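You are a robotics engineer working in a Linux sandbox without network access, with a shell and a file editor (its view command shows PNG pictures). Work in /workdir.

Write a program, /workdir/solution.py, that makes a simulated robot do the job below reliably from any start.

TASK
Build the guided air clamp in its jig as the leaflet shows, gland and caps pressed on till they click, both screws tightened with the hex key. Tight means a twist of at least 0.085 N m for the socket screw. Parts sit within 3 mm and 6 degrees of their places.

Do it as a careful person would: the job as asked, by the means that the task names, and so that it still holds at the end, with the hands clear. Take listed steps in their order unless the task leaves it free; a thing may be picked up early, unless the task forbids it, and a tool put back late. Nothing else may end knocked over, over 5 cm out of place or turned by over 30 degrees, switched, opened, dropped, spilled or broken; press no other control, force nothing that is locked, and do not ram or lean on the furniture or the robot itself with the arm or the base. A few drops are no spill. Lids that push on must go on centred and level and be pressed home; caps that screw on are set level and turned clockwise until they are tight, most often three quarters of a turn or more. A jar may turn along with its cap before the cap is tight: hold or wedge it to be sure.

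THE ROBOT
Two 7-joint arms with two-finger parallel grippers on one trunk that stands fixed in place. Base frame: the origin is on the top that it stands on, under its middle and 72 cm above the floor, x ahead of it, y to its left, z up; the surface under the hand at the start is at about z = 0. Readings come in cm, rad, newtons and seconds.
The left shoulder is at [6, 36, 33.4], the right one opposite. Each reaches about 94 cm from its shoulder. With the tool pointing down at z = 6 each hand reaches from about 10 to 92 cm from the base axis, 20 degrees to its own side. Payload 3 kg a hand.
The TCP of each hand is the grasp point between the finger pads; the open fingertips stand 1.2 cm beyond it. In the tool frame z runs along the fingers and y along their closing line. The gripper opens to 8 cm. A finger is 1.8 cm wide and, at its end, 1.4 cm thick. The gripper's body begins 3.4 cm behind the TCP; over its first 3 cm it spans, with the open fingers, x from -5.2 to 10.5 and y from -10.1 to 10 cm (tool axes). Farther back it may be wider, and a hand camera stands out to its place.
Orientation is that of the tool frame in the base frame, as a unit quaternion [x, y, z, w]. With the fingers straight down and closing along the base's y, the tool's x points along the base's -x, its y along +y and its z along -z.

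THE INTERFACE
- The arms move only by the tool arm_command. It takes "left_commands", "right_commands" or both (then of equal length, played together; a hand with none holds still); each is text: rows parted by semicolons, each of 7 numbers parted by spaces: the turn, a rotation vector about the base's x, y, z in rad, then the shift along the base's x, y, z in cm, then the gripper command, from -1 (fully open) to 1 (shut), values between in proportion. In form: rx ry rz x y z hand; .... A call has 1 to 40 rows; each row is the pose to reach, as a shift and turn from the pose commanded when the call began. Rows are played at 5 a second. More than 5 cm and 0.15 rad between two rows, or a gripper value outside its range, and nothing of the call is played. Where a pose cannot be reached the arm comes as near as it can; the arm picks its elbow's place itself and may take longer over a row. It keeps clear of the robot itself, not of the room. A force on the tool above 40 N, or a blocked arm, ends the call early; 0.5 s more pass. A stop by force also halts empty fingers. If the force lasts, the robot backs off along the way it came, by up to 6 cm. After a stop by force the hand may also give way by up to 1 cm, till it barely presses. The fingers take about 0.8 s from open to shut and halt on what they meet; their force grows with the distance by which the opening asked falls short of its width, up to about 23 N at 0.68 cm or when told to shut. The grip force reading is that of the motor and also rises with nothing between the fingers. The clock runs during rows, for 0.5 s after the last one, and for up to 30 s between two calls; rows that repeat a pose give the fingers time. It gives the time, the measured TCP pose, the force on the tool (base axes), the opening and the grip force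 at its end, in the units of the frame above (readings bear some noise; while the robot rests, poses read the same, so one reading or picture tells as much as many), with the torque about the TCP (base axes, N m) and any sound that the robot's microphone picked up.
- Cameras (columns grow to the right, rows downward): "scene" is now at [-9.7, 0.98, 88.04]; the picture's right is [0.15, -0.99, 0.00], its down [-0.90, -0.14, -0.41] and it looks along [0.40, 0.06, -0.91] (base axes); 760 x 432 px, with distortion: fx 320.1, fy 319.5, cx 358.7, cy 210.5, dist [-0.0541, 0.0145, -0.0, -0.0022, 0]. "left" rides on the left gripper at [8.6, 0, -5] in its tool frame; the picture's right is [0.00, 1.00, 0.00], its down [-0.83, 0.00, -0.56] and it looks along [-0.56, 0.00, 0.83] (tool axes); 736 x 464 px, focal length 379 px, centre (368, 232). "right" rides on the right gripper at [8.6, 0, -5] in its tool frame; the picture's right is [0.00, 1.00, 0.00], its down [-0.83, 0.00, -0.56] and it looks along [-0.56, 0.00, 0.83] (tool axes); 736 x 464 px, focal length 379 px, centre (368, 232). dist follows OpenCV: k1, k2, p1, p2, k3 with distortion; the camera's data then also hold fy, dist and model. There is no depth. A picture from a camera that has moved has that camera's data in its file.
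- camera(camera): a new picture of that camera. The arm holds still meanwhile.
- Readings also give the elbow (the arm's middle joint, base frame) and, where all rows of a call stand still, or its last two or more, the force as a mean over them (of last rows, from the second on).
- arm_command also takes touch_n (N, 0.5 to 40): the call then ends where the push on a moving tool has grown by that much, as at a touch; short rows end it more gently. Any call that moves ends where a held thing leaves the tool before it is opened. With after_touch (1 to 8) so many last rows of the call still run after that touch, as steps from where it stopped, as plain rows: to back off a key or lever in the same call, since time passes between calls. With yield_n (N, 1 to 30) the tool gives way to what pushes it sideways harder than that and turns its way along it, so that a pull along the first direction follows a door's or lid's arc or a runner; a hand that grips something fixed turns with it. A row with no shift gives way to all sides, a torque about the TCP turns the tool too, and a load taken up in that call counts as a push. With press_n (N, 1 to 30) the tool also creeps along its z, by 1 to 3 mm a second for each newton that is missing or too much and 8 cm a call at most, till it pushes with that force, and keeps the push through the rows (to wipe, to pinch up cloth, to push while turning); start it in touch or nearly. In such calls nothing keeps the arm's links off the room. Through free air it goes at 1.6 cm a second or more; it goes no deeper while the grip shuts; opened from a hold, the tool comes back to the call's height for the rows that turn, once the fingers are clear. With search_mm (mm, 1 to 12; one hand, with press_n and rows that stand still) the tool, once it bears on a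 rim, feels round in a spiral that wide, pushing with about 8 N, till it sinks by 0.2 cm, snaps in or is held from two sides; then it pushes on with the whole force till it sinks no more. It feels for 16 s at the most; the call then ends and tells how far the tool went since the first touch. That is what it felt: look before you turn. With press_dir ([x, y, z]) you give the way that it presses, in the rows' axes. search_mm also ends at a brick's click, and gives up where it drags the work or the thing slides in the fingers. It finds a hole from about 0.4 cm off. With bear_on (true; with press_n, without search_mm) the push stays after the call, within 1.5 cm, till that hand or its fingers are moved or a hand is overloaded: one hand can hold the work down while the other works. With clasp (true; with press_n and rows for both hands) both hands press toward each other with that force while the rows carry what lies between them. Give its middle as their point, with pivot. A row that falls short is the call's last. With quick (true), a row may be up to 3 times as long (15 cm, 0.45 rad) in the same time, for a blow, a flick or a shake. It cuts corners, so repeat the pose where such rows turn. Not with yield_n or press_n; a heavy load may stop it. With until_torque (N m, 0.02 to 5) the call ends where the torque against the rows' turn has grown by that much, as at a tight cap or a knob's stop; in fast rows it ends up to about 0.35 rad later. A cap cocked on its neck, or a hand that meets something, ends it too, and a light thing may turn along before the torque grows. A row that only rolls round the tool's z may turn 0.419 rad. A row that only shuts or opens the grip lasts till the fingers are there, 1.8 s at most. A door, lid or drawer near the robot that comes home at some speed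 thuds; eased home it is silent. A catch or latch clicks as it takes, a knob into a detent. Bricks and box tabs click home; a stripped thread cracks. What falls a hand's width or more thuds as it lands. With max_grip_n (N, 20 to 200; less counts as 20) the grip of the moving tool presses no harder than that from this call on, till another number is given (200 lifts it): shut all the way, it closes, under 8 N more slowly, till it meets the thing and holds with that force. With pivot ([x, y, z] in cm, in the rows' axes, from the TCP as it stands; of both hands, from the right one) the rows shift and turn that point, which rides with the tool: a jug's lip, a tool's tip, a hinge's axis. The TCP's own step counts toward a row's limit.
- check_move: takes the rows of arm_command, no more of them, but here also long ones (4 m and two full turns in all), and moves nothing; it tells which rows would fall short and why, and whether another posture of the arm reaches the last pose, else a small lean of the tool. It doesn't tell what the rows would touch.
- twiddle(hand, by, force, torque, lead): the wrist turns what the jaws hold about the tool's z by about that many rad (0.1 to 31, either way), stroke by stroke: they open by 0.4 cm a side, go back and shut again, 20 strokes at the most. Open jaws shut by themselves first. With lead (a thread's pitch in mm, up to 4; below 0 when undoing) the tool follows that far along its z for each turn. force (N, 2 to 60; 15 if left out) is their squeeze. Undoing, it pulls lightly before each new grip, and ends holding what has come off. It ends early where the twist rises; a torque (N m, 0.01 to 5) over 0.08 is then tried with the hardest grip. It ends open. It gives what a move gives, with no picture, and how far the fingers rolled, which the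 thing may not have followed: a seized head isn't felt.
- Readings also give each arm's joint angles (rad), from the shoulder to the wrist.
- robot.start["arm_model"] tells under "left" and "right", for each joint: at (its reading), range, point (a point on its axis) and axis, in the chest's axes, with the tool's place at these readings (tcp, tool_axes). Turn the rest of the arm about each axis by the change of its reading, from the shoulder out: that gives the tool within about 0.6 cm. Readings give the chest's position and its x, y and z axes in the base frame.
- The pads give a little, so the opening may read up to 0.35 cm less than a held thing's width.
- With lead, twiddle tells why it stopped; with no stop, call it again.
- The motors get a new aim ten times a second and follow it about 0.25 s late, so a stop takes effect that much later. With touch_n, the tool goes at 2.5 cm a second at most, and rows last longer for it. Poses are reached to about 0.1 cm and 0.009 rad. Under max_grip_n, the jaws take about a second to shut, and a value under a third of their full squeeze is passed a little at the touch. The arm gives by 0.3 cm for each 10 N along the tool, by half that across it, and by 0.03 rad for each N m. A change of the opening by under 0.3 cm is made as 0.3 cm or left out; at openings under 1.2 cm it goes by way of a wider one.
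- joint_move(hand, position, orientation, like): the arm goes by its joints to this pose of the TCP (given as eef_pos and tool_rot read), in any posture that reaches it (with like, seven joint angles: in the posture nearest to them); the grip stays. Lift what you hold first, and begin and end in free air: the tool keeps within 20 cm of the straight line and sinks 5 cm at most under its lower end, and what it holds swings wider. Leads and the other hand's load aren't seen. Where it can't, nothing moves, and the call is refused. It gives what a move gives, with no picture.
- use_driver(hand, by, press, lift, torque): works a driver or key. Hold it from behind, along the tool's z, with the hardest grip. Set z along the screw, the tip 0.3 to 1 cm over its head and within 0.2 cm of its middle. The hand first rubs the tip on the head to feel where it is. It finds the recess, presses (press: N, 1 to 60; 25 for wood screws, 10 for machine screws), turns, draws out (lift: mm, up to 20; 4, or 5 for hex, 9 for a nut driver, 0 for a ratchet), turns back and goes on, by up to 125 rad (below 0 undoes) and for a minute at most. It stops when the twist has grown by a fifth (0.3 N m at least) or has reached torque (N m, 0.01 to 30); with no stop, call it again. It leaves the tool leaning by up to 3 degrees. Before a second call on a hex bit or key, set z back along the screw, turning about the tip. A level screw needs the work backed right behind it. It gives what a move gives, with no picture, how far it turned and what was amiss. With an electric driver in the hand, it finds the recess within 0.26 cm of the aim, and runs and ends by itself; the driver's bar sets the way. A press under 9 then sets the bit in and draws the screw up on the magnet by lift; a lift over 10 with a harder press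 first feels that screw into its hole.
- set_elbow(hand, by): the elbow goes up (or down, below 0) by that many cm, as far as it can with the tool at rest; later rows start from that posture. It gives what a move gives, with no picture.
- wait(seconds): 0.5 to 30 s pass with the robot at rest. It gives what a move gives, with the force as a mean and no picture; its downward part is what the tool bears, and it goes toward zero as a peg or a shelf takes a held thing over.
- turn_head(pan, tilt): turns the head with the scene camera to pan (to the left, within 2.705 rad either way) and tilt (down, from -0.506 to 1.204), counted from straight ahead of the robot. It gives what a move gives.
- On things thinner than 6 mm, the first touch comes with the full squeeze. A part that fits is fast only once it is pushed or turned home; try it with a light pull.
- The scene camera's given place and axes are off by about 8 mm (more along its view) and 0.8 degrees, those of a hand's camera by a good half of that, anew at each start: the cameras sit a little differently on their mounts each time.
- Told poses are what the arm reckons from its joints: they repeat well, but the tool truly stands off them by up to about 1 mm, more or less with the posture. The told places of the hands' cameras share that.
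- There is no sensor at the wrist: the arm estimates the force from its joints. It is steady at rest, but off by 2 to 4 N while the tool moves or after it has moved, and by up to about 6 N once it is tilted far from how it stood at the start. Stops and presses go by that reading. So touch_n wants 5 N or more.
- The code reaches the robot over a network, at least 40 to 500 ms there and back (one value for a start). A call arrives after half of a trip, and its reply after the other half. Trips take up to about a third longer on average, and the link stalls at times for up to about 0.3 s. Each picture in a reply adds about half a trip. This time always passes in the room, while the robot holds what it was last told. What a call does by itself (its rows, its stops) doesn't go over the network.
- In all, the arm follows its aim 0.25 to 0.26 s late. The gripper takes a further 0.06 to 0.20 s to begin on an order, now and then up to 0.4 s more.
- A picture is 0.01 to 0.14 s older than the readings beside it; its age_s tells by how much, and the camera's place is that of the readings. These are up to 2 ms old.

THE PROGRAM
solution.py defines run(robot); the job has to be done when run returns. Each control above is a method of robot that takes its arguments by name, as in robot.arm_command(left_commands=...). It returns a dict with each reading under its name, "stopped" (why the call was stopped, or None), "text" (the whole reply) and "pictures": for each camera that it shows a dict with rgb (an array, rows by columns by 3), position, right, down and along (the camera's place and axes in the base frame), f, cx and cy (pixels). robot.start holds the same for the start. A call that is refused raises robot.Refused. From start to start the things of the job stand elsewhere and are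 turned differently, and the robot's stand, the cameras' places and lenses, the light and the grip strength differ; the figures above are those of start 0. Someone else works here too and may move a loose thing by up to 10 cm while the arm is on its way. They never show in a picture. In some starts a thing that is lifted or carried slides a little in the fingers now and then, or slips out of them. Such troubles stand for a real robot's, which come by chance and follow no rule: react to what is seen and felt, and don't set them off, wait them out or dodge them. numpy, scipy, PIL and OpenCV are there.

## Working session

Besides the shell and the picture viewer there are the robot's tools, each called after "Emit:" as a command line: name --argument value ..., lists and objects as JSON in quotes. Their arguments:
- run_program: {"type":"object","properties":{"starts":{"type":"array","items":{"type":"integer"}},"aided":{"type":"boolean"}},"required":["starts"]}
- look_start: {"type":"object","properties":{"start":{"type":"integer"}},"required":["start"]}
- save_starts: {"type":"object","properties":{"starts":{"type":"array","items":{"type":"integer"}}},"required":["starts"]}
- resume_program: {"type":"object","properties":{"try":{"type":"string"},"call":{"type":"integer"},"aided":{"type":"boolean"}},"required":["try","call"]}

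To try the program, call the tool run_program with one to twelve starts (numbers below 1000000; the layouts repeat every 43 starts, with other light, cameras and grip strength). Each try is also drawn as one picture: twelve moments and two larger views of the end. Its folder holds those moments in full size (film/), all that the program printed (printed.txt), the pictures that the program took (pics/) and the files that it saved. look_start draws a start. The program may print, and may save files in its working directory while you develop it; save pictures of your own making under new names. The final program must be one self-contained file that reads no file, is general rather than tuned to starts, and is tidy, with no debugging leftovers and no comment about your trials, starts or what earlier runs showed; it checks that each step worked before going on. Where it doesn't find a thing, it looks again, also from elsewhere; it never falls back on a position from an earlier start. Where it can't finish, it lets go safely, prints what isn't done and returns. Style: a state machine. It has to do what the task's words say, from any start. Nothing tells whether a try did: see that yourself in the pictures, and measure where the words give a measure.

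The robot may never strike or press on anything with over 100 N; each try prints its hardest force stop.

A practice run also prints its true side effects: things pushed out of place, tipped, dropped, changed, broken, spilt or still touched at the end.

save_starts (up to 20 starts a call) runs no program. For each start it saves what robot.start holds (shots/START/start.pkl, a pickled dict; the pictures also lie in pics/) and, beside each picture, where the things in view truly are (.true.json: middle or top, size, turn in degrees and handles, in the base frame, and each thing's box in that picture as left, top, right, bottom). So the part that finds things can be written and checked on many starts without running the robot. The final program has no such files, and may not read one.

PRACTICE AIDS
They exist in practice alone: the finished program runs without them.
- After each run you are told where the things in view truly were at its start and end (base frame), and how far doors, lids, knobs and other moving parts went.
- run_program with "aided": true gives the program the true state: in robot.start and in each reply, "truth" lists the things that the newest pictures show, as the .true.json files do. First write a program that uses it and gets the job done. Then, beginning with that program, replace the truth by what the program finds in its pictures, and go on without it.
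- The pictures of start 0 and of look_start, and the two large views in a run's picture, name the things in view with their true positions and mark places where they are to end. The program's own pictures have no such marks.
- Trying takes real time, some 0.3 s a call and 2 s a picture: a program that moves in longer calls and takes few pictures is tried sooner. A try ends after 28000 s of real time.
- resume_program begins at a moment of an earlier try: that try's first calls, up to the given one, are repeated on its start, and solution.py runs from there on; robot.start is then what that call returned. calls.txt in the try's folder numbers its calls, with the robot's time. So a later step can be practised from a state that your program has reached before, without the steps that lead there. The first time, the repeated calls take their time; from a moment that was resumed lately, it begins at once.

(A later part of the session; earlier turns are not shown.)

```bash
cd /workdir; python summ.py 061 | grep -v "REFUSED\|depths\|SEAT screw\|search err\|height " | cut -c1-170
```

```text
== 061_start103
   c78 piston: PRINT The piston slipped out of the fingers.
       SEEK piston [30.51 21.88 5.2 ] -> (array([6.84, 0.41, 5.2 ]), 'tilt', 0, 'TRUE [16.7, 37.0, 0.9] tilt 96 yaw 92.0') v30
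   c100 piston: give_up call 100 t=221
       PRINT Not done: fit the piston, fit the ring, fit the gland, fit the bush, fit the bush, fit the rod, fit the rod, fit the plate, fit the cap, fit the cap, fit the
       END 252.9
== 061_start27
   c315 seal: PLAN seal right aside [ 56. -36. 0.] c4.5 tilt 45 from [ 49.38 -27.2 0.34] grip [ 2.91 -0.
   c337 seal: sight v74 [ 0.05 -0.02 0. ] [0. 0. 0.7] 0.02/196
       SEEK seal [ 56.01 -36.07 0.34] -> (array([ 53.44, -44.05, 0.33]), 'tilt', 0, 'TRUE [53.5, -44.0, 0.4] tilt 0 yaw -119.0') v78
   c351 seal: inspect v81 [ 0.06 -0.01 0.14] [-0.1 -3.7 0.1] 0.97/184
   c375 block: PLAN block left aside [ 18. -12. 0.] c0.5 tilt 40 from [ 9.52 -11.09 1.49] grip [-0. -0. 1
       PRINT The block slipped out of the fingers.
       SEEK block [ 18.07 -11.98 1.5 ] -> (array([ 19.37, -12.26, 1.46]), 'tilt', 0, 'TRUE [19.4, -12.2, 1.5] tilt 0 yaw 152.0') v88
   c445 screw: sight v98 [ 0.08 0.08 -0. ] [-0. 0. -0.] 0.44/66
       SEEK screw [31.66 2.96 4.72] -> (array([21.22, 1.57, 0.4 ]), 'tilt', 87, 'TRUE [21.2, 1.6, 0.4] tilt 86 yaw 169.0') v105
   c483 screw: PLAN screw right aside [23.59 10.15 0.3 ] c0.3 tilt 0 from [21.22 1.57 0.4 ] grip [ 1.77 -
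       SEEK screw [21.22 1.57 0.4 ] -> (array([22.83, 7.77, 0.41]), 'tilt', 86, 'TRUE [22.8, 7.8, 0.4] tilt 86 yaw 170.0') v114
   c513 screw: PLAN screw right aside [22. 11.9 0.29] c1.5 tilt 45 from [22.83 7.77 0.41] grip [1.09 0. 3
       sight v116 [ 0.07 0.01 -0. ] [-0.1 0. 0.1] 0.53/73
   DONE: 
   c711 : END 1589.2
== 061_start28
   c105 ring: PLAN ring right aside [16. 14. 0.] c2.6 tilt -5 from [22.56 7.04 0.48] grip [-0.35 0. 1.55
   DONE: 
   c620 : END 1277.1
== 061_start29
   c214 rod: sight v50 [0.02 0.05 0. ] [-0. 0. -0.] 0.48/112
   c321 seal: PLAN seal left aside [ 16. -14. 0.] c0.2 tilt 35 from [ 14.57 -16.71 0.28] grip [0. 0. 1.6
   c346 seal: inspect v75 [ 0.06 -0.02 -0.04] [ 0.1 0.8 -0. ] 0.26/182
   c369 block: SEAT block None v80
   c396 screw: sight v83 [ 0.01 0.18 -0. ] [-0. -0. -0.] 0.54/84
   DONE: 
   c624 : END 1293.7
== 061_start30
   c118 gland: PLAN gland left aside [52. 36. 0.] c0.5 tilt 0 from [52.06 17.74 0.9 ] grip [-0. -0. 2.22]
   c183 bush: PRINT The bush slipped out of the fingers.
       SEEK bush [36.95 28.96 1.25] -> (array([36.75, 28.99, 1.23]), 'tilt', 0, 'TRUE [36.7, 29.0, 1.3] tilt 0 yaw 55.0') v50
   c275 plate: inspect v65 [-0.09 0. 0.45] [ 0.1 -0.3 -0.2] 1.00/103
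   c369 seal: measure_work v82 [-0.01 -0.01 -0. ] [0. 0. 0.2] 0.52/135
   c396 block: PRINT The block slipped out of the fingers.
       SEEK block [ 30.67 -23.88 1.5 ] -> (array([ 30.63, -24.09, 1.47]), 'tilt', 0, 'TRUE [30.5, -24.1, 1.5] tilt 0 yaw 81.0') v88
   c418 block: SEAT block None v92
   DONE: 
   c656 : END 1359.4
== 061_start31
   c326 seal: PLAN seal left aside [20. -4. 0.] c0.4 tilt 5 from [ 33.21 -15.33 0.26] grip [-0. 0. 1.37]
   c345 seal: inspect v75 [ 0.14 -0.04 -0.11] [0.1 0.4 0. ] 0.26/184
   DONE: 
   c617 : END 1423.6
== 061_start32
    SEEK key [29. 0.03 1.14] -> (array([ 38.99, -27.02, 7.46]), 'tilt', 0, '') v23: 
   c255 plate: PLAN plate right aside [16. 14. 0.] c6.3 tilt 50 from [11.55 4.01 0.6 ] grip [0. 0. 1.86] 
       inspect v58 [-0.03 -0. -0.06] [-0. -0.2 0. ] 0.07/86
       sight v59 [ 0.04 0.13 -0. ] [ 0. -0. -3.] 0.10/97
       SEEK plate [16.05 14.01 0.6 ] -> (array([15.44, 13.67, 0.63]), 'tilt', 0, 'TRUE [15.4, 13.6, 0.6] tilt 0 yaw 34.0') v63
   c363 seal: PLAN seal left aside [ 16. -16. 0.] c1.2 tilt 30 from [ 23.06 -32.38 0.32] grip [ 0. -0. 1
   c416 block: SEAT block None v91
   DONE: 
   c645 : END 1305.3
== 061_start33
   c326 seal: PLAN seal left aside [24. -6. 0.] c0.5 tilt 0 from [29.46 -1.26 0.26] grip [ 0. -0. 1.3] w
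   c345 seal: PLAN seal left aside [24. -6. 0.] c0.0 tilt 25 from [24.01 -6.05 0.29] grip [0.01 0. 1.57]
   DONE: 
   c609 : END 1362.7
== 061_start37
   c123 gland: [10 press_=28] z=8.29 err [-0.08 -0.01 -0.37] f [-1.2, -0.2, 0.3] w 2.99 stopped in row 3 (right hand): the force on the tool passed
       press_with_fingertips call 146 t=350
   c154 bush: PRINT The bush slipped out of the fingers.
       SEEK bush [46.31 32.03 1.25] -> (array([46.43, 31.99, 1.23]), 'tilt', 0, 'TRUE [46.4, 32.0, 1.3] tilt 0 yaw -24.0') v42
   c246 rod: sight v56 [-0.21 -0.02 0. ] [ 0. -0. 0.] 0.50/111 alt
   c356 seal: PLAN seal left aside [ 16. -14. 0.] c0.2 tilt 25 from [19.32 -8.3 0.27] grip [0. 0. 1.57] 
   c424 screw: sight v89 [-0.07 -0.11 -0. ] [-0. -0. -0.] 0.54/83 alt
   DONE: 
   c660 : END 1443.3
== 061_start38
    SEEK bush [34.04 4.98 1.19] -> (array([32.83, 8.08, 1.98]), 'tilt', 0, 'TRUE [32.8, 8.1, 2.1] tilt 0 yaw -117.0') v23: 
   c58 body: PLAN bush left aside [36. -8. 0.] c0.2 tilt 30 from [32.83 8.08 1.98] grip [-0. 0. 3.21] w
   c122 ring: PLAN ring left aside [20. 14. 0.] c2.8 tilt 20 from [27.45 -1.66 0.47] grip [ 0. -0. 1.72]
   c171 gland: press_with_fingertips call 194 t=499
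   c426 block: measure_work v86 [0.03 0. 0.1 ] [-0. 0. -0.7] 0.51/146 alt
       SEAT block None v87
   DONE: 
   c681 : END 1597.1
== 061_start52
    SEEK screw [34.02 10.15 1.13] -> (array([45.26, 20.31, 2.06]), 'tilt', 37, 'TRUE [45.2, 20.2, 2.0] tilt 37 yaw 112.0') v23: 
   c104 ring: PLAN ring right aside [20. 12. 0.] c0.6 tilt 25 from [32.42 23.19 0.48] grip [0. 0. 1.75] 
   c433 screw: sight v90 [ 0.05 0.02 -0. ] [-0.1 -0. -0.1] 0.53/55 alt
   DONE: 
   c621 : END 1366.4
== 061_start63
    SEEK bush [34.05 4.87 1.16] -> (array([33.12, 5.28, 2.04]), 'tilt', 0, 'TRUE [33.1, 5.4, 2.1] tilt 0 yaw -141.0') v23: 
   c58 body: PLAN cap left aside [20. 8. 0.] c1.0 tilt 15 from [40.93 5.02 0.74] grip [-0. -0. 1.57] w 
   c77 body: PLAN bush left aside [20. -4. 0.] c0.2 tilt 30 from [33.12 5.28 2.04] grip [ 0. -0. 3.21] 
   c372 seal: measure_work v83 [-0.07 -0.02 0.03] [ 0. 0. -0.2] 0.52/280
   DONE: 
   c617 : END 1273.5
```

```bash
cd /workdir && python vw.py 061_start103 27,28,29,30,27u,28u,29u,30u "(0,0,736,464)" 0.5; awk '/choose call 445/{f=1} /choose call 483/{f=0} f' runs/061_start27/log.txt | grep -v REFUSED | cut -c1-150;  for r in 37:123:154 38:171:205; do IFS=: read s a b <<< "$r"; awk "/choose call $a/{f=1;next} /choose call/{f=0} f" runs/061_start$s/log.txt | grep -v REFUSED | cut -c1-150; done
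```

```text
choose call 445 t=983 screw
   PLAN screw left seat c2.0 tilt 50 from [ 12.04 -23.03   1.91] grip [ 0.4  -0.    4.21] w 1
grasp call 453 t=1003 
      sight v98 [ 0.08  0.08 -0.  ] [-0.  0. -0.] 0.44/66
      sight v98 [ 0.08  0.09 -0.  ] [0. 0. 0.] 0.42/66
      [3 ] z=4.28 err [0.01 0.   0.01] f [-0.3, -0.5, -0.5] w 0.87   
insert call 461 t=1024 
      inspect v99 [ 0.02 -0.    0.04] [ 0.  -2.6 -0. ] 0.61/36
      inspect v99 [0.02 0.   0.03] [-0.  -2.8 -0. ] 0.64/36
      inspect v99 [ 0.01 -0.02  0.06] [ 0.1 -4.8  0. ] 0.45/42
      inspect v99 [ 0.05 -0.01  0.09] [ 0.  -0.1 -0. ] 0.67/27
      inspect v99 [0.03 0.   0.04] [-0.  -3.3 -0. ] 0.75/36
      inspect v99 [-0.03  0.   -0.02] [0.  3.5 0. ] 0.56/61
      inspect v99 [ 0.01  0.   -0.  ] [-0.  0. -0.] 0.28/25
      measure_work v99 [ 0.   -0.04  0.04] [-0.  -0.2 -0.5] 0.65/604
      measure_work v99 [ 0.   -0.04  0.04] [-0.  -0.2 -0.5] 0.65/603
      [17 touch_=6] z=9.78 err [ 0.06 -0.02  0.76] f [0.8, -3.0, 0.5] w 0.87 stopped in row 13 (left hand): the force on the tool changed  
      height 0.76
      [7 touch_=10] z=9.77 err [ 0.02 -0.03  0.75] f [0.3, -2.5, 1.4] w 0.87 stopped in row 4 (left hand): the force on the tool changed   
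check_seat call 468 t=1037 
      measure_work v100 [ 0.01 -0.05  0.04] [ 0.1 -0.3 -0.2] 0.68/605
      seen_in_seat v100 [-0.1  -0.02  0.02] [] 0.29/49
      seen_in_seat v100 [-0.07 -0.02  0.01] [] 0.33/48
      SEAT screw None v100
      measure_work v101 [-0.01 -0.02  0.02] [-0.  -0.  -0.5] 0.84/807
      seen_in_seat v101 [-0.    0.02 -0.01] [] 0.29/56
      seen_in_seat v101 [-0.03  0.02 -0.03] [] 0.27/56
      SEAT screw None v101
   SEEK screw [31.66  2.96  4.72] -> (array([21.22,  1.57,  0.4 ]), 'tilt', 87, 'TRUE [21.2, 1.6, 0.4] tilt 86 yaw 169.0') v105
   PLAN gland right seat c2.0 tilt 40 from [51.21 -6.03  0.89] grip [-0.   -0.    2.52] w 3.3
      SWING left to [47.4 66.8 38.3] at [47.4, 66.82, 38.41] like [-0.63 -0.02  0.03  1.93 -0.1   1.41 -0.23] got [-0.12 -0.02 -0.48  1.93 -0.11  1.41
grasp call 131 t=316 
      sight v34 [-0.04 -0.02 -0.  ] [-0. -0.  0.] 0.76/82
      [3 ] z=2.52 err [-0.01  0.    0.  ] f [1.1, -0.6, 0.4] w 3.18   
insert call 139 t=333 
      inspect v35 [-0.06  0.02  0.05] [-0.   2.6 -0. ] 0.84/75
      measure_work v35 [ 0.01 -0.02  0.03] [ 0.  -0.   0.4] 0.95/118
      [27 touch_=8] z=8.66 err [-0.   -0.01  0.54] f [0.1, -0.3, 1.0] w 3.16 stopped in row 27 (right hand): the force on the tool change  
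      height 0.19
click call 144 t=346 
      [10 press_=28] z=8.29 err [-0.08 -0.01 -0.37] f [-1.2, -0.2, 0.3] w 2.99 stopped in row 3 (right hand): the force on the tool passed   
      [10 press_=30] z=8.26 err [-0.01  0.02 -0.03] f [-3.0, -8.5, 31.0] w 2.99   
press_with_fingertips call 146 t=350 
      [3 ] z=10.20 err [ 0.07  0.03 -1.08] f [-0.9, 0.1, -1.1] w 4.2   
      [15 press_=30] z=9.30 err [-0.04  0.03 -0.14] f [-3.4, -8.5, 28.2] w 1.31  snap 
      [3 ] z=11.21 err [ 0.03 -0.05 -1.09] f [0.3, -0.6, -0.7] w 1.29   
check_seat call 152 t=362 
      measure_work v36 [0.08 0.04 0.06] [-0.1  0.  -0. ] 0.82/211
      seen_in_seat v36 [-0.02 -0.02 -0.03] [] 0.81/52
      seen_in_seat v36 [ 0.04 -0.02 -0.03] [] 0.49/53
      SEAT gland -0.03 v36
   PLAN gland left seat c2.1 tilt 40 from [36.67 36.81  0.9 ] grip [ 0.   -0.    2.52] w 3.3
grasp call 179 t=461 
      sight v45 [-0.09 -0.01 -0.  ] [ 0. -0.  0.] 0.74/82
      [3 ] z=2.47 err [-0.01  0.01 -0.01] f [2.5, 0.7, -0.2] w 3.2   
insert call 187 t=480 
      inspect v46 [-0.01  0.01 -0.  ] [-0.  1. -0.] 0.78/67
      inspect v46 [ 0.02  0.02 -0.03] [-0.  -0.2 -0. ] 0.79/68
      inspect v46 [-0.03  0.01 -0.02] [-0.  -2.8 -0. ] 0.73/67
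      inspect v46 [ 0.1   0.01 -0.02] [-0.  2. -0.] 0.72/67
      inspect v46 [ 0.05  0.01 -0.19] [-0.  1. -0.] 0.75/69
      inspect v46 [-0.15  0.01 -0.08] [-0.  -2.6 -0. ] 0.68/69
      inspect v46 [ 0.07  0.   -0.03] [-0.   0.7 -0. ] 0.62/56
      measure_work v46 [0.04 0.05 0.03] [-0. -0.  0.] 0.90/334
      [27 touch_=8] z=8.63 err [-0.    0.01  0.56] f [0.7, -1.8, 1.9] w 3.2 stopped in row 27 (left hand): the force on the tool changed  
      height 0.21
click call 192 t=494 
      [10 press_=28] z=8.36 err [ 0.06 -0.03 -0.27] f [-6.5, 0.0, 26.3] w 3.24   
      [10 press_=30] z=8.36 err [ 0.01 -0.01  0.  ] f [-7.4, 1.1, 29.7] w 3.24   
press_with_fingertips call 194 t=499 
      [3 ] z=10.39 err [-0.06  0.13 -1.  ] f [1.4, -2.6, 0.2] w 4.21   
      [15 press_=30] z=9.36 err [ 0.02 -0.03 -0.38] f [-7.3, 4.1, 31.9] w 1.36  snap 
      [3 ] z=11.52 err [-0.02  0.07 -0.84] f [1.2, -1.6, -0.5] w 1.33   
check_seat call 200 t=511 
      measure_work v47 [0.05 0.03 0.05] [-0.1 -0.   0. ] 0.88/416
      seen_in_seat v47 [ 0.   -0.   -0.05] [] 0.92/52
      seen_in_seat v47 [-0.05 -0.   -0.05] [] 0.76/51
      SEAT gland -0.05 v47
```

View /workdir/v/a.png

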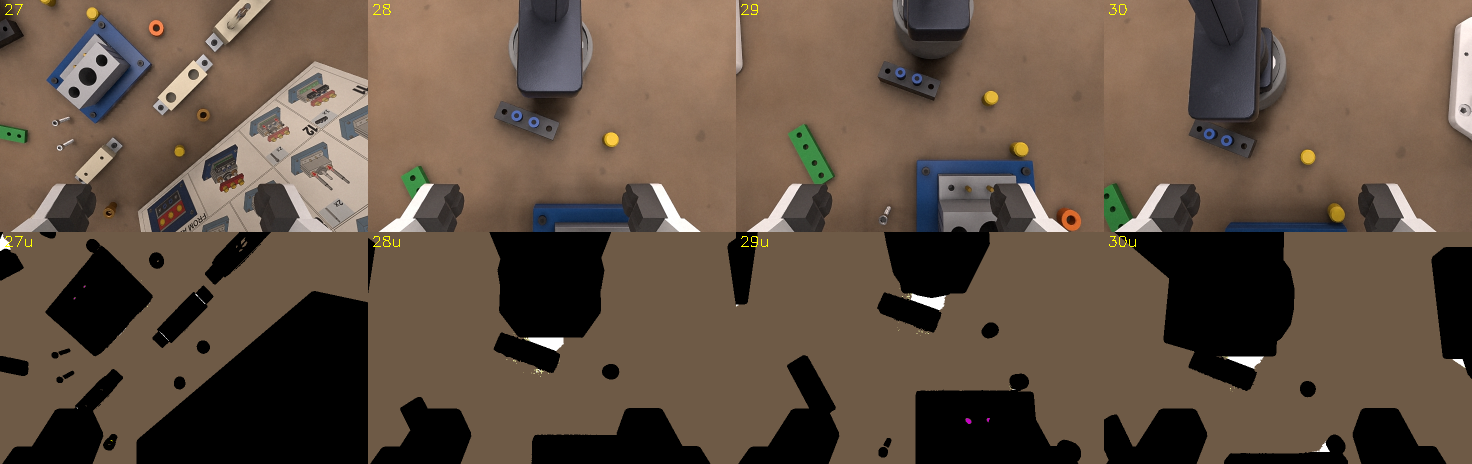

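```bash
cd /workdir && wc src/*.py && cat src/j_room.py
```

```text
    66    181   1508 src/a_geom.py
   121    835   5820 src/b_shape.py
   125    764   6337 src/c_view.py
    61    629   4150 src/d_parts.py
    64    431   3508 src/e_kin.py
   102    587   4616 src/f_room.py
   311   2381  18166 src/g_plan.py
   116    578   5277 src/h_arm.py
   220   1450  11807 src/i_find.py
   287   1852  15391 src/j_room.py
   578   3014  26393 src/k_job.py
   102    384   6028 src/x_dev.py
   145    552   8579 src/x_exp.py
    40    114   2257 src/x_test_arm.py
  2338  13752 119837 total


# ---------------------------------------------------------------- the room

KIT = {"key": 1, "rod rack": 1, "bush rack": 1, "screw rack": 1, "key holder": 1, "body": 1, "block": 1, "plate": 1,
       "seal": 1, "gland": 1, "piston": 1, "ring": 1, "cap": 3, "bush": 2, "screw": 2}


def camera_at(eye, yaw, tilt):
    axes = tool_axes(yaw, tilt)
    return frame(np.asarray(eye) - axes @ CAMERA[:3, 3], axes)


def fit_edges(views, kind, pose, reaches=(8, 6, 4, 3, 2, 1.5), shift=0.4, lift=0.03, lean=None):
    """The pose at which a thing's edges fit the views, and the share of them that was found."""
    shape, standing = SHAPES[kind], abs(pose[2, 2]) > 0.97
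    lean = lean or (1e-5 if standing else 0.004 if kind == "key" else 0.03)
    spread = [shift, shift, lift, lean, lean, 1e-5 if standing and kind in ROUNDS else 0.06]
    middle = UP * shape.height / 2
    values, share, _ = align(lambda change: [(view, shape, nudge(pose, change, middle), view.pose) for view in views],
                             spread, reaches)
    return nudge(pose, values, middle), share


def calibrate(views, jig):
    """How a hand camera sits, where the jig is and how well that fits, from views of the jig from several sides."""
    def unpack(values):
        return frame(guess + values[:3], turn(values[3:6])), nudge(jig, np.r_[values[6:9], 0, 0, values[9]])

    def scene(values):
        mount, pose = unpack(values)
        return [(view, SHAPES["jig"], pose, view.told @ mount) for view in views]

    fits = []
    for guess in np.vstack([np.zeros(3), 0.6 * np.eye(3)[::-1], -0.6 * np.eye(3)[::-1]]):
        values, share, _ = align(scene, [0.5] * 3 + [0.01] * 3 + [0.4, 0.4, 0.05, 0.015], (16, 12, 8, 6, 4, 3, 2, 2, 1.5, 1.5))
        fits.append((*unpack(values), share))
        if share > 0.78:
            break
    return max(fits, key=lambda fit: fit[2])


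class Room:
    """What is known of the table and the things on it, and how the arms get about and look round."""

    def __init__(self, robot):
        self.robot = robot
        self.arms = [Arm(robot, side) for side in SIDES]
        self.active = self.arms[0]
        self.things = [Thing("mast", np.eye(4))] + [Thing("arm base", upright(*arm.chain.base[:2])) for arm in self.arms]
        self.table = None

    def all(self, kind):
        return [thing for thing in self.things if thing.kind == kind]

    def others(self, *left_out):
        return [thing for thing in self.things if thing not in left_out]

    def add(self, kind, pose):
        self.things.append(Thing(kind, pose))
        return self.things[-1]

    # Getting about

    def gaps(self, arm, joints):
        """Room round the arm and its load in each posture."""
        balls = [HAND[::5], [(0, y, -0.8, 2.2) for y in np.linspace(-1, 1, 3) * (arm.opening / 2 + 0.5)]]
        if arm.held:
            balls.append(carried(arm.in_hand[None], cover(arm.held.shape.solids, 2, 0.3))[0])
        hand = carried(arm.chain.forward(joints)[0], np.vstack(balls))
        balls = np.concatenate([hand, link_balls(arm.chain, joints)], 1)
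        obstacles = [thing for thing in self.others(arm.held) if thing.kind not in ROBOT]
        return np.min([clearance(balls, obstacles, 3), (balls[..., 2] - balls[..., 3]).min(1),
                       clearance(hand, self.things[:3]) + 2], 0)

    def roomy(self, arm, stops):
        """Whether the way through the postures keeps well off all things, except where it starts and ends."""
        path = np.vstack([np.linspace(start, end, 2 + int(np.abs(end - start).max() / 0.02))
                          for start, end in zip(stops, stops[1:])])
        gaps, track = self.gaps(arm, path), arm.chain.forward(path)[0][:, :3, 3]
        needs = [gaps[end] - 0.2 + 0.15 * np.linalg.norm(track - track[end], axis=1) for end in (0, -1)]
        return (gaps > np.minimum(np.minimum(*needs), 2.7)).all()

    def go(self, arm, pose, joints):
        """Takes the lowest way with room to a pose; a way that the robot refuses is left for the next one."""
        middle = frame((36, 20 * arm.sign, 42), tool_axes(0, 0))
        for lift, detour in ((0, False), (10, False), (20, False), (20, True)):
            ends = [raised(end, np.clip(42 - end[2, 3], 0, lift)) for end in (arm.pose, pose)]
            postures = list(arm.chain.solve(ends, np.array([arm.joints, joints]), 20)[0])
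            if detour:
                ends.insert(1, middle)
                postures.insert(1, arm.chain.solve([middle])[0][0])
            stops = [arm.joints] + postures + [joints]
            if not detour and not self.roomy(arm, stops):
                continue
            try:
                if ends[0][2, 3] > arm.pose[2, 3] + 1:
                    arm.move(ends[0], 4)
                for end, posture in zip(ends[1:], postures[1:]):
                    arm.glide(end, posture)
                if ends[-1][2, 3] > pose[2, 3] + 0.01:
                    arm.glide(pose, joints)
                return True
            except self.robot.Refused:
                continue
        return False

    def park(self, arm):
        pose = frame((-26, 76 * arm.sign, 46), tool_axes(2.25 * arm.sign, 0))
        if np.linalg.norm(arm.pose[:3, 3] - pose[:3, 3]) > 3 and not self.go(arm, pose, arm.chain.solve([pose])[0][0]):
            raise Trouble("the %s arm cannot get out of the way" % arm.side)

    def travel(self, arm, pose, joints):
        for other in self.arms:
            if other is not arm:
                self.park(other)
        self.active = arm
        return self.go(arm, pose, joints)

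    # Looking round

    def look_from(self, arms, poses, costs=0.0):
        """A view from the best of the tool poses that an arm can take, or None."""
        options = []
        for arm in arms if len(poses) else ():
            joints, margins = arm.chain.solve(poses)
            balls = np.concatenate([carried(np.array(poses), HAND[::5]), link_balls(arm.chain, joints)], 1)
            good = (margins > 0.15) & (self.gaps(arm, joints) > 1.5) & (clearance(balls, self.things[:3]) > 0)
            good &= balls[..., 0].min(1) > 6
            effort = costs + 0.6 * np.abs(joints - arm.joints).max(1) + 3 * (arm is not self.active)
            options += [(effort[i], arm, poses[i], joints[i]) for i in np.flatnonzero(good)]
        for _, arm, pose, joints in sorted(options, key=lambda option: option[0])[:9:3]:
            if self.travel(arm, pose, joints):
                if arm.width < 8:
                    arm.grip(8)
                return arm.look()
        return None

    def look_at(self, point, aside=(0, 0), height=26.0):
        """A view of a point from about so high and so far aside of it, or None."""
        wish = np.r_[point[:2] + aside, height]
        shifts = [np.zeros(3)] + [turn(UP * k * np.pi / 3) @ (reach, 0, 0) for reach in (6, 13) for k in range(6)]
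        poses, costs = [], []
        for shift, lift, yaw, tilt in itertools.product(shifts, (0, 9), np.arange(8) * np.pi / 4, (0.1, 0.4, 0.75)):
            pose = camera_at(wish + shift + UP * lift, yaw, tilt)
            x, y, z = apply(inverse(pose @ CAMERA), point)
            if abs(x) < 0.55 * z and -0.33 * z < y < 0.12 * z:
                poses.append(pose)
                costs.append(0.3 * (np.linalg.norm(shift) + lift))
        return self.look_from(sorted(self.arms, key=lambda arm: arm is not self.active), poses, np.array(costs))

    def screen(self, view, *left_out):
        """Tells the view what may hide a thing."""
        view.screens = [(thing.shape.solids, thing.pose) for thing in self.others(*left_out) if thing.shape.height < 15
                        and np.linalg.norm(thing.pose[:2, 3] - left_out[0].pose[:2, 3]) < 14]
        return view

    def finder(self, kind, views, *left_out):
        return Finder(kind, views, self.others(*left_out), self.table)

    def overview(self, height):
        views = []
        for arm in self.arms:
            for x, y, yaw, tilt in ((44, 14, 0, 30), (44, 50, 0, 30), (24, 54, 40, 38), (18, 12, -40, 30)):
                pose = camera_at((x, y * arm.sign, height), np.radians(yaw * arm.sign), np.radians(tilt))
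                if self.travel(arm, pose, arm.chain.solve([pose])[0][0]):
                    views.append(arm.look())
        return views

    def views_of_jig(self, arm, jig):
        bearing = np.arctan2(*(jig.middle - arm.chain.base)[1::-1])
        views = []
        for yaw, tilt, x, y in ((0, 35, 0, 7), (0, 5, 0, -6), (60, 35, -3, -7), (-70, 30, 3, 6), (-150, 35, 0, -5), (-150, 5, 0, 6)):
            poses, costs = [], []
            for more, height in itertools.product((0, -20, 20, -45, 45, -80, 80), (19, 25)):
                heading = bearing + np.radians(yaw * arm.sign + more)
                camera = frame(UP * height, tool_axes(heading, np.radians(tilt))) @ CAMERA
                aim = jig.middle + turn(UP * heading) @ (x, y, 0)
                poses.append(camera_at(aim + camera[:3, 2] * (camera[2, 3] - aim[2]) / camera[2, 2], heading, np.radians(tilt)))
                costs.append(abs(more) / 10 + (height - 19) / 2)
            views.append(self.look_from([arm], poses, np.array(costs)))
        return [view for view in views if view]

    def matches(self, finder, point, reach=np.inf):
        """Matches for a thing that may lie any way on the table or on a thing near a point, or stand in a rack."""
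        if finder.kind not in ROLLS:
            return distinct(finder.search(near=point, reach=reach))
        near = [thing for thing in self.things if thing.standing and thing.shape.height < 10
                and np.hypot(*(thing.middle - point)[:2]) < thing.shape.radius + 20]
        tops = {round(thing.pose[2, 3] + centre[2] + half[2], 1) for thing in near
                for _, centre, half in thing.shape.solids if half[0] > 1.1}
        held = [(finder.score(pose), pose) for pose in in_holes(finder.kind, self.things)
                if np.hypot(*(pose[:3, 3] - point)[:2]) < reach]
        return distinct(finder.search(ROLLS[finder.kind], sorted(tops | {0.0}), point, reach) + held)

    def examine(self, kind, point):
        """The pose of a thing near a point, from three close views; None if it is not there."""
        bearing = np.arctan2(*((36, 0) - point[:2])[::-1])
        views = [self.look_at(point, turn(UP * (bearing + angle))[:2, 0] * 9) for angle in (-2, 0, 2)]
        views = [view for view in views if view]
        return self.identify(kind, views, point) if views else None

    def identify(self, kind, views, point):
        finder = self.finder(kind, views)
        matches = [match for match in self.matches(finder, point, 12) if match[0] > 0.25][:10]
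        leans = [None] * len(matches)
        if kind in ROLLS:
            matches += [finder.climb(pose, 0.5, range(6)) for _, pose in matches[:3]]
            leans += [0.06] * 3
        results = []
        for (score, pose), lean in zip(matches, leans):
            for view in views:
                self.screen(view, Thing(kind, pose))
            pose, share = fit_edges(views, kind, pose, (5, 4, 3, 2, 1.5), 0.2, 0.2 if lean else 0.03, lean)
            score = finder.score(pose)
            if score > 0.4 and score + share > 0.95 and apply(pose, np.vstack(SHAPES[kind].corners))[:, 2].min() > -0.2:
                results.append((score + share - 0.12 * bool(lean), pose))
        return max(results, key=lambda result: result[0])[1] if results else None

    def seek(self, kind, near, views=(), looks=24):
        """Looks for a thing, first near a point and then wherever the table has been seen least."""
        outline = self.table[:, :2].astype(np.float32)
        spots = np.array([(x, y, 0.0) for x in range(-2, 72, 4) for y in range(-90, 91, 4)
                          if cv2.pointPolygonTest(outline, (x, y), False) > 0])
        spots = spots[clearance(np.c_[spots, np.zeros(len(spots))][:, None], self.things) > -1.5]
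        seen, checked, views = np.linalg.norm(spots - near, axis=1) / 40, [], list(views)
        for _ in range(looks):
            if not views:
                target = spots[seen.argmin()]
                seen[np.linalg.norm(spots - target, axis=1) < 7] += 1
                views = [view for view in [self.look_at(target, height=34)] if view]
            for view in views:
                pixels = view.project(spots)
                shown = np.flatnonzero(view.inside(pixels, 30))
                columns, rows = pixels[shown].astype(int).T
                seen[shown[unexplained(view, self.things, self.table)[rows, columns] != UNSEEN]] += 0.7
            for score, pose in self.matches(self.finder(kind, views), near)[:4]:
                point = Thing(kind, pose).middle
                if score > 0.33 and all(np.hypot(*(point - other)[:2]) > 4 for other in checked):
                    checked.append(point)
                    pose = self.examine(kind, point)
                    if pose is not None:
                        return self.add(kind, pose)
            views = []
        return None

    def take_stock(self, views):
        """Enters the things that the views show clearly; returns the kinds that are left."""
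        missing = [kind for kind, count in KIT.items() for _ in range(count - len(self.all(kind)))]
        for least in (0.75, 0.62, 0.55):
            for kind in list(missing):
                matches = self.finder(kind, views).search(levels=(SOCKET,) if kind == "key" else (0.0,))
                if not matches or matches[0][0] < least:
                    continue
                score, pose = matches[0]
                rivals = [other for other in set(missing) if other != kind and PAINTS[other][0] == PAINTS[kind][0]]
                if all(match[0] < score for other in rivals if other != "key"
                       for match in self.finder(other, views).search(near=pose[:3, 3], reach=3)):
                    missing.remove(kind)
                    self.settle(self.add(kind, pose), views)
        return missing

    def settle(self, thing, views):
        """Fits a thing's edges in the views that show most of it; the body's outline does not tell its front."""
        def shown(view):
            distance = np.linalg.norm(view.pose[:3, 3] - thing.middle)
            return trace(self.screen(view, thing), thing.shape, thing.pose)[2].sum() / distance ** 0.5

        views = sorted(views, key=shown)[-3:]
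        starts = [thing.pose]
        if thing.kind == "body":
            finder = self.finder("body", views, thing)
            starts += [finder.climb(spun(thing.pose, k * np.pi / 2), 0.7, (0, 1, 5))[1] for k in (1, 2, 3)]
        pose, share = max((fit_edges(views, thing.kind, start, (5, 4, 3, 2), 0.25) for start in starts), key=lambda fit: fit[1])
        if share > 0.5 or thing.kind == "body":
            thing.pose = pose

    def gone(self, view, things):
        """The loose things in whose place the view shows the bare table."""
        result = []
        for thing in things:
            if not (thing.kind == "rod" and thing.standing) and view.inside(view.project(thing.middle), 20):
                hulls = painted(thing.kind, thing.pose)
                labels = colours(view)[fill(view.size, outlines(view, hulls, thing.pose))]
                if np.count_nonzero(labels == TABLE) > 0.7 * labels.size:
                    result.append(thing)
        return result
```

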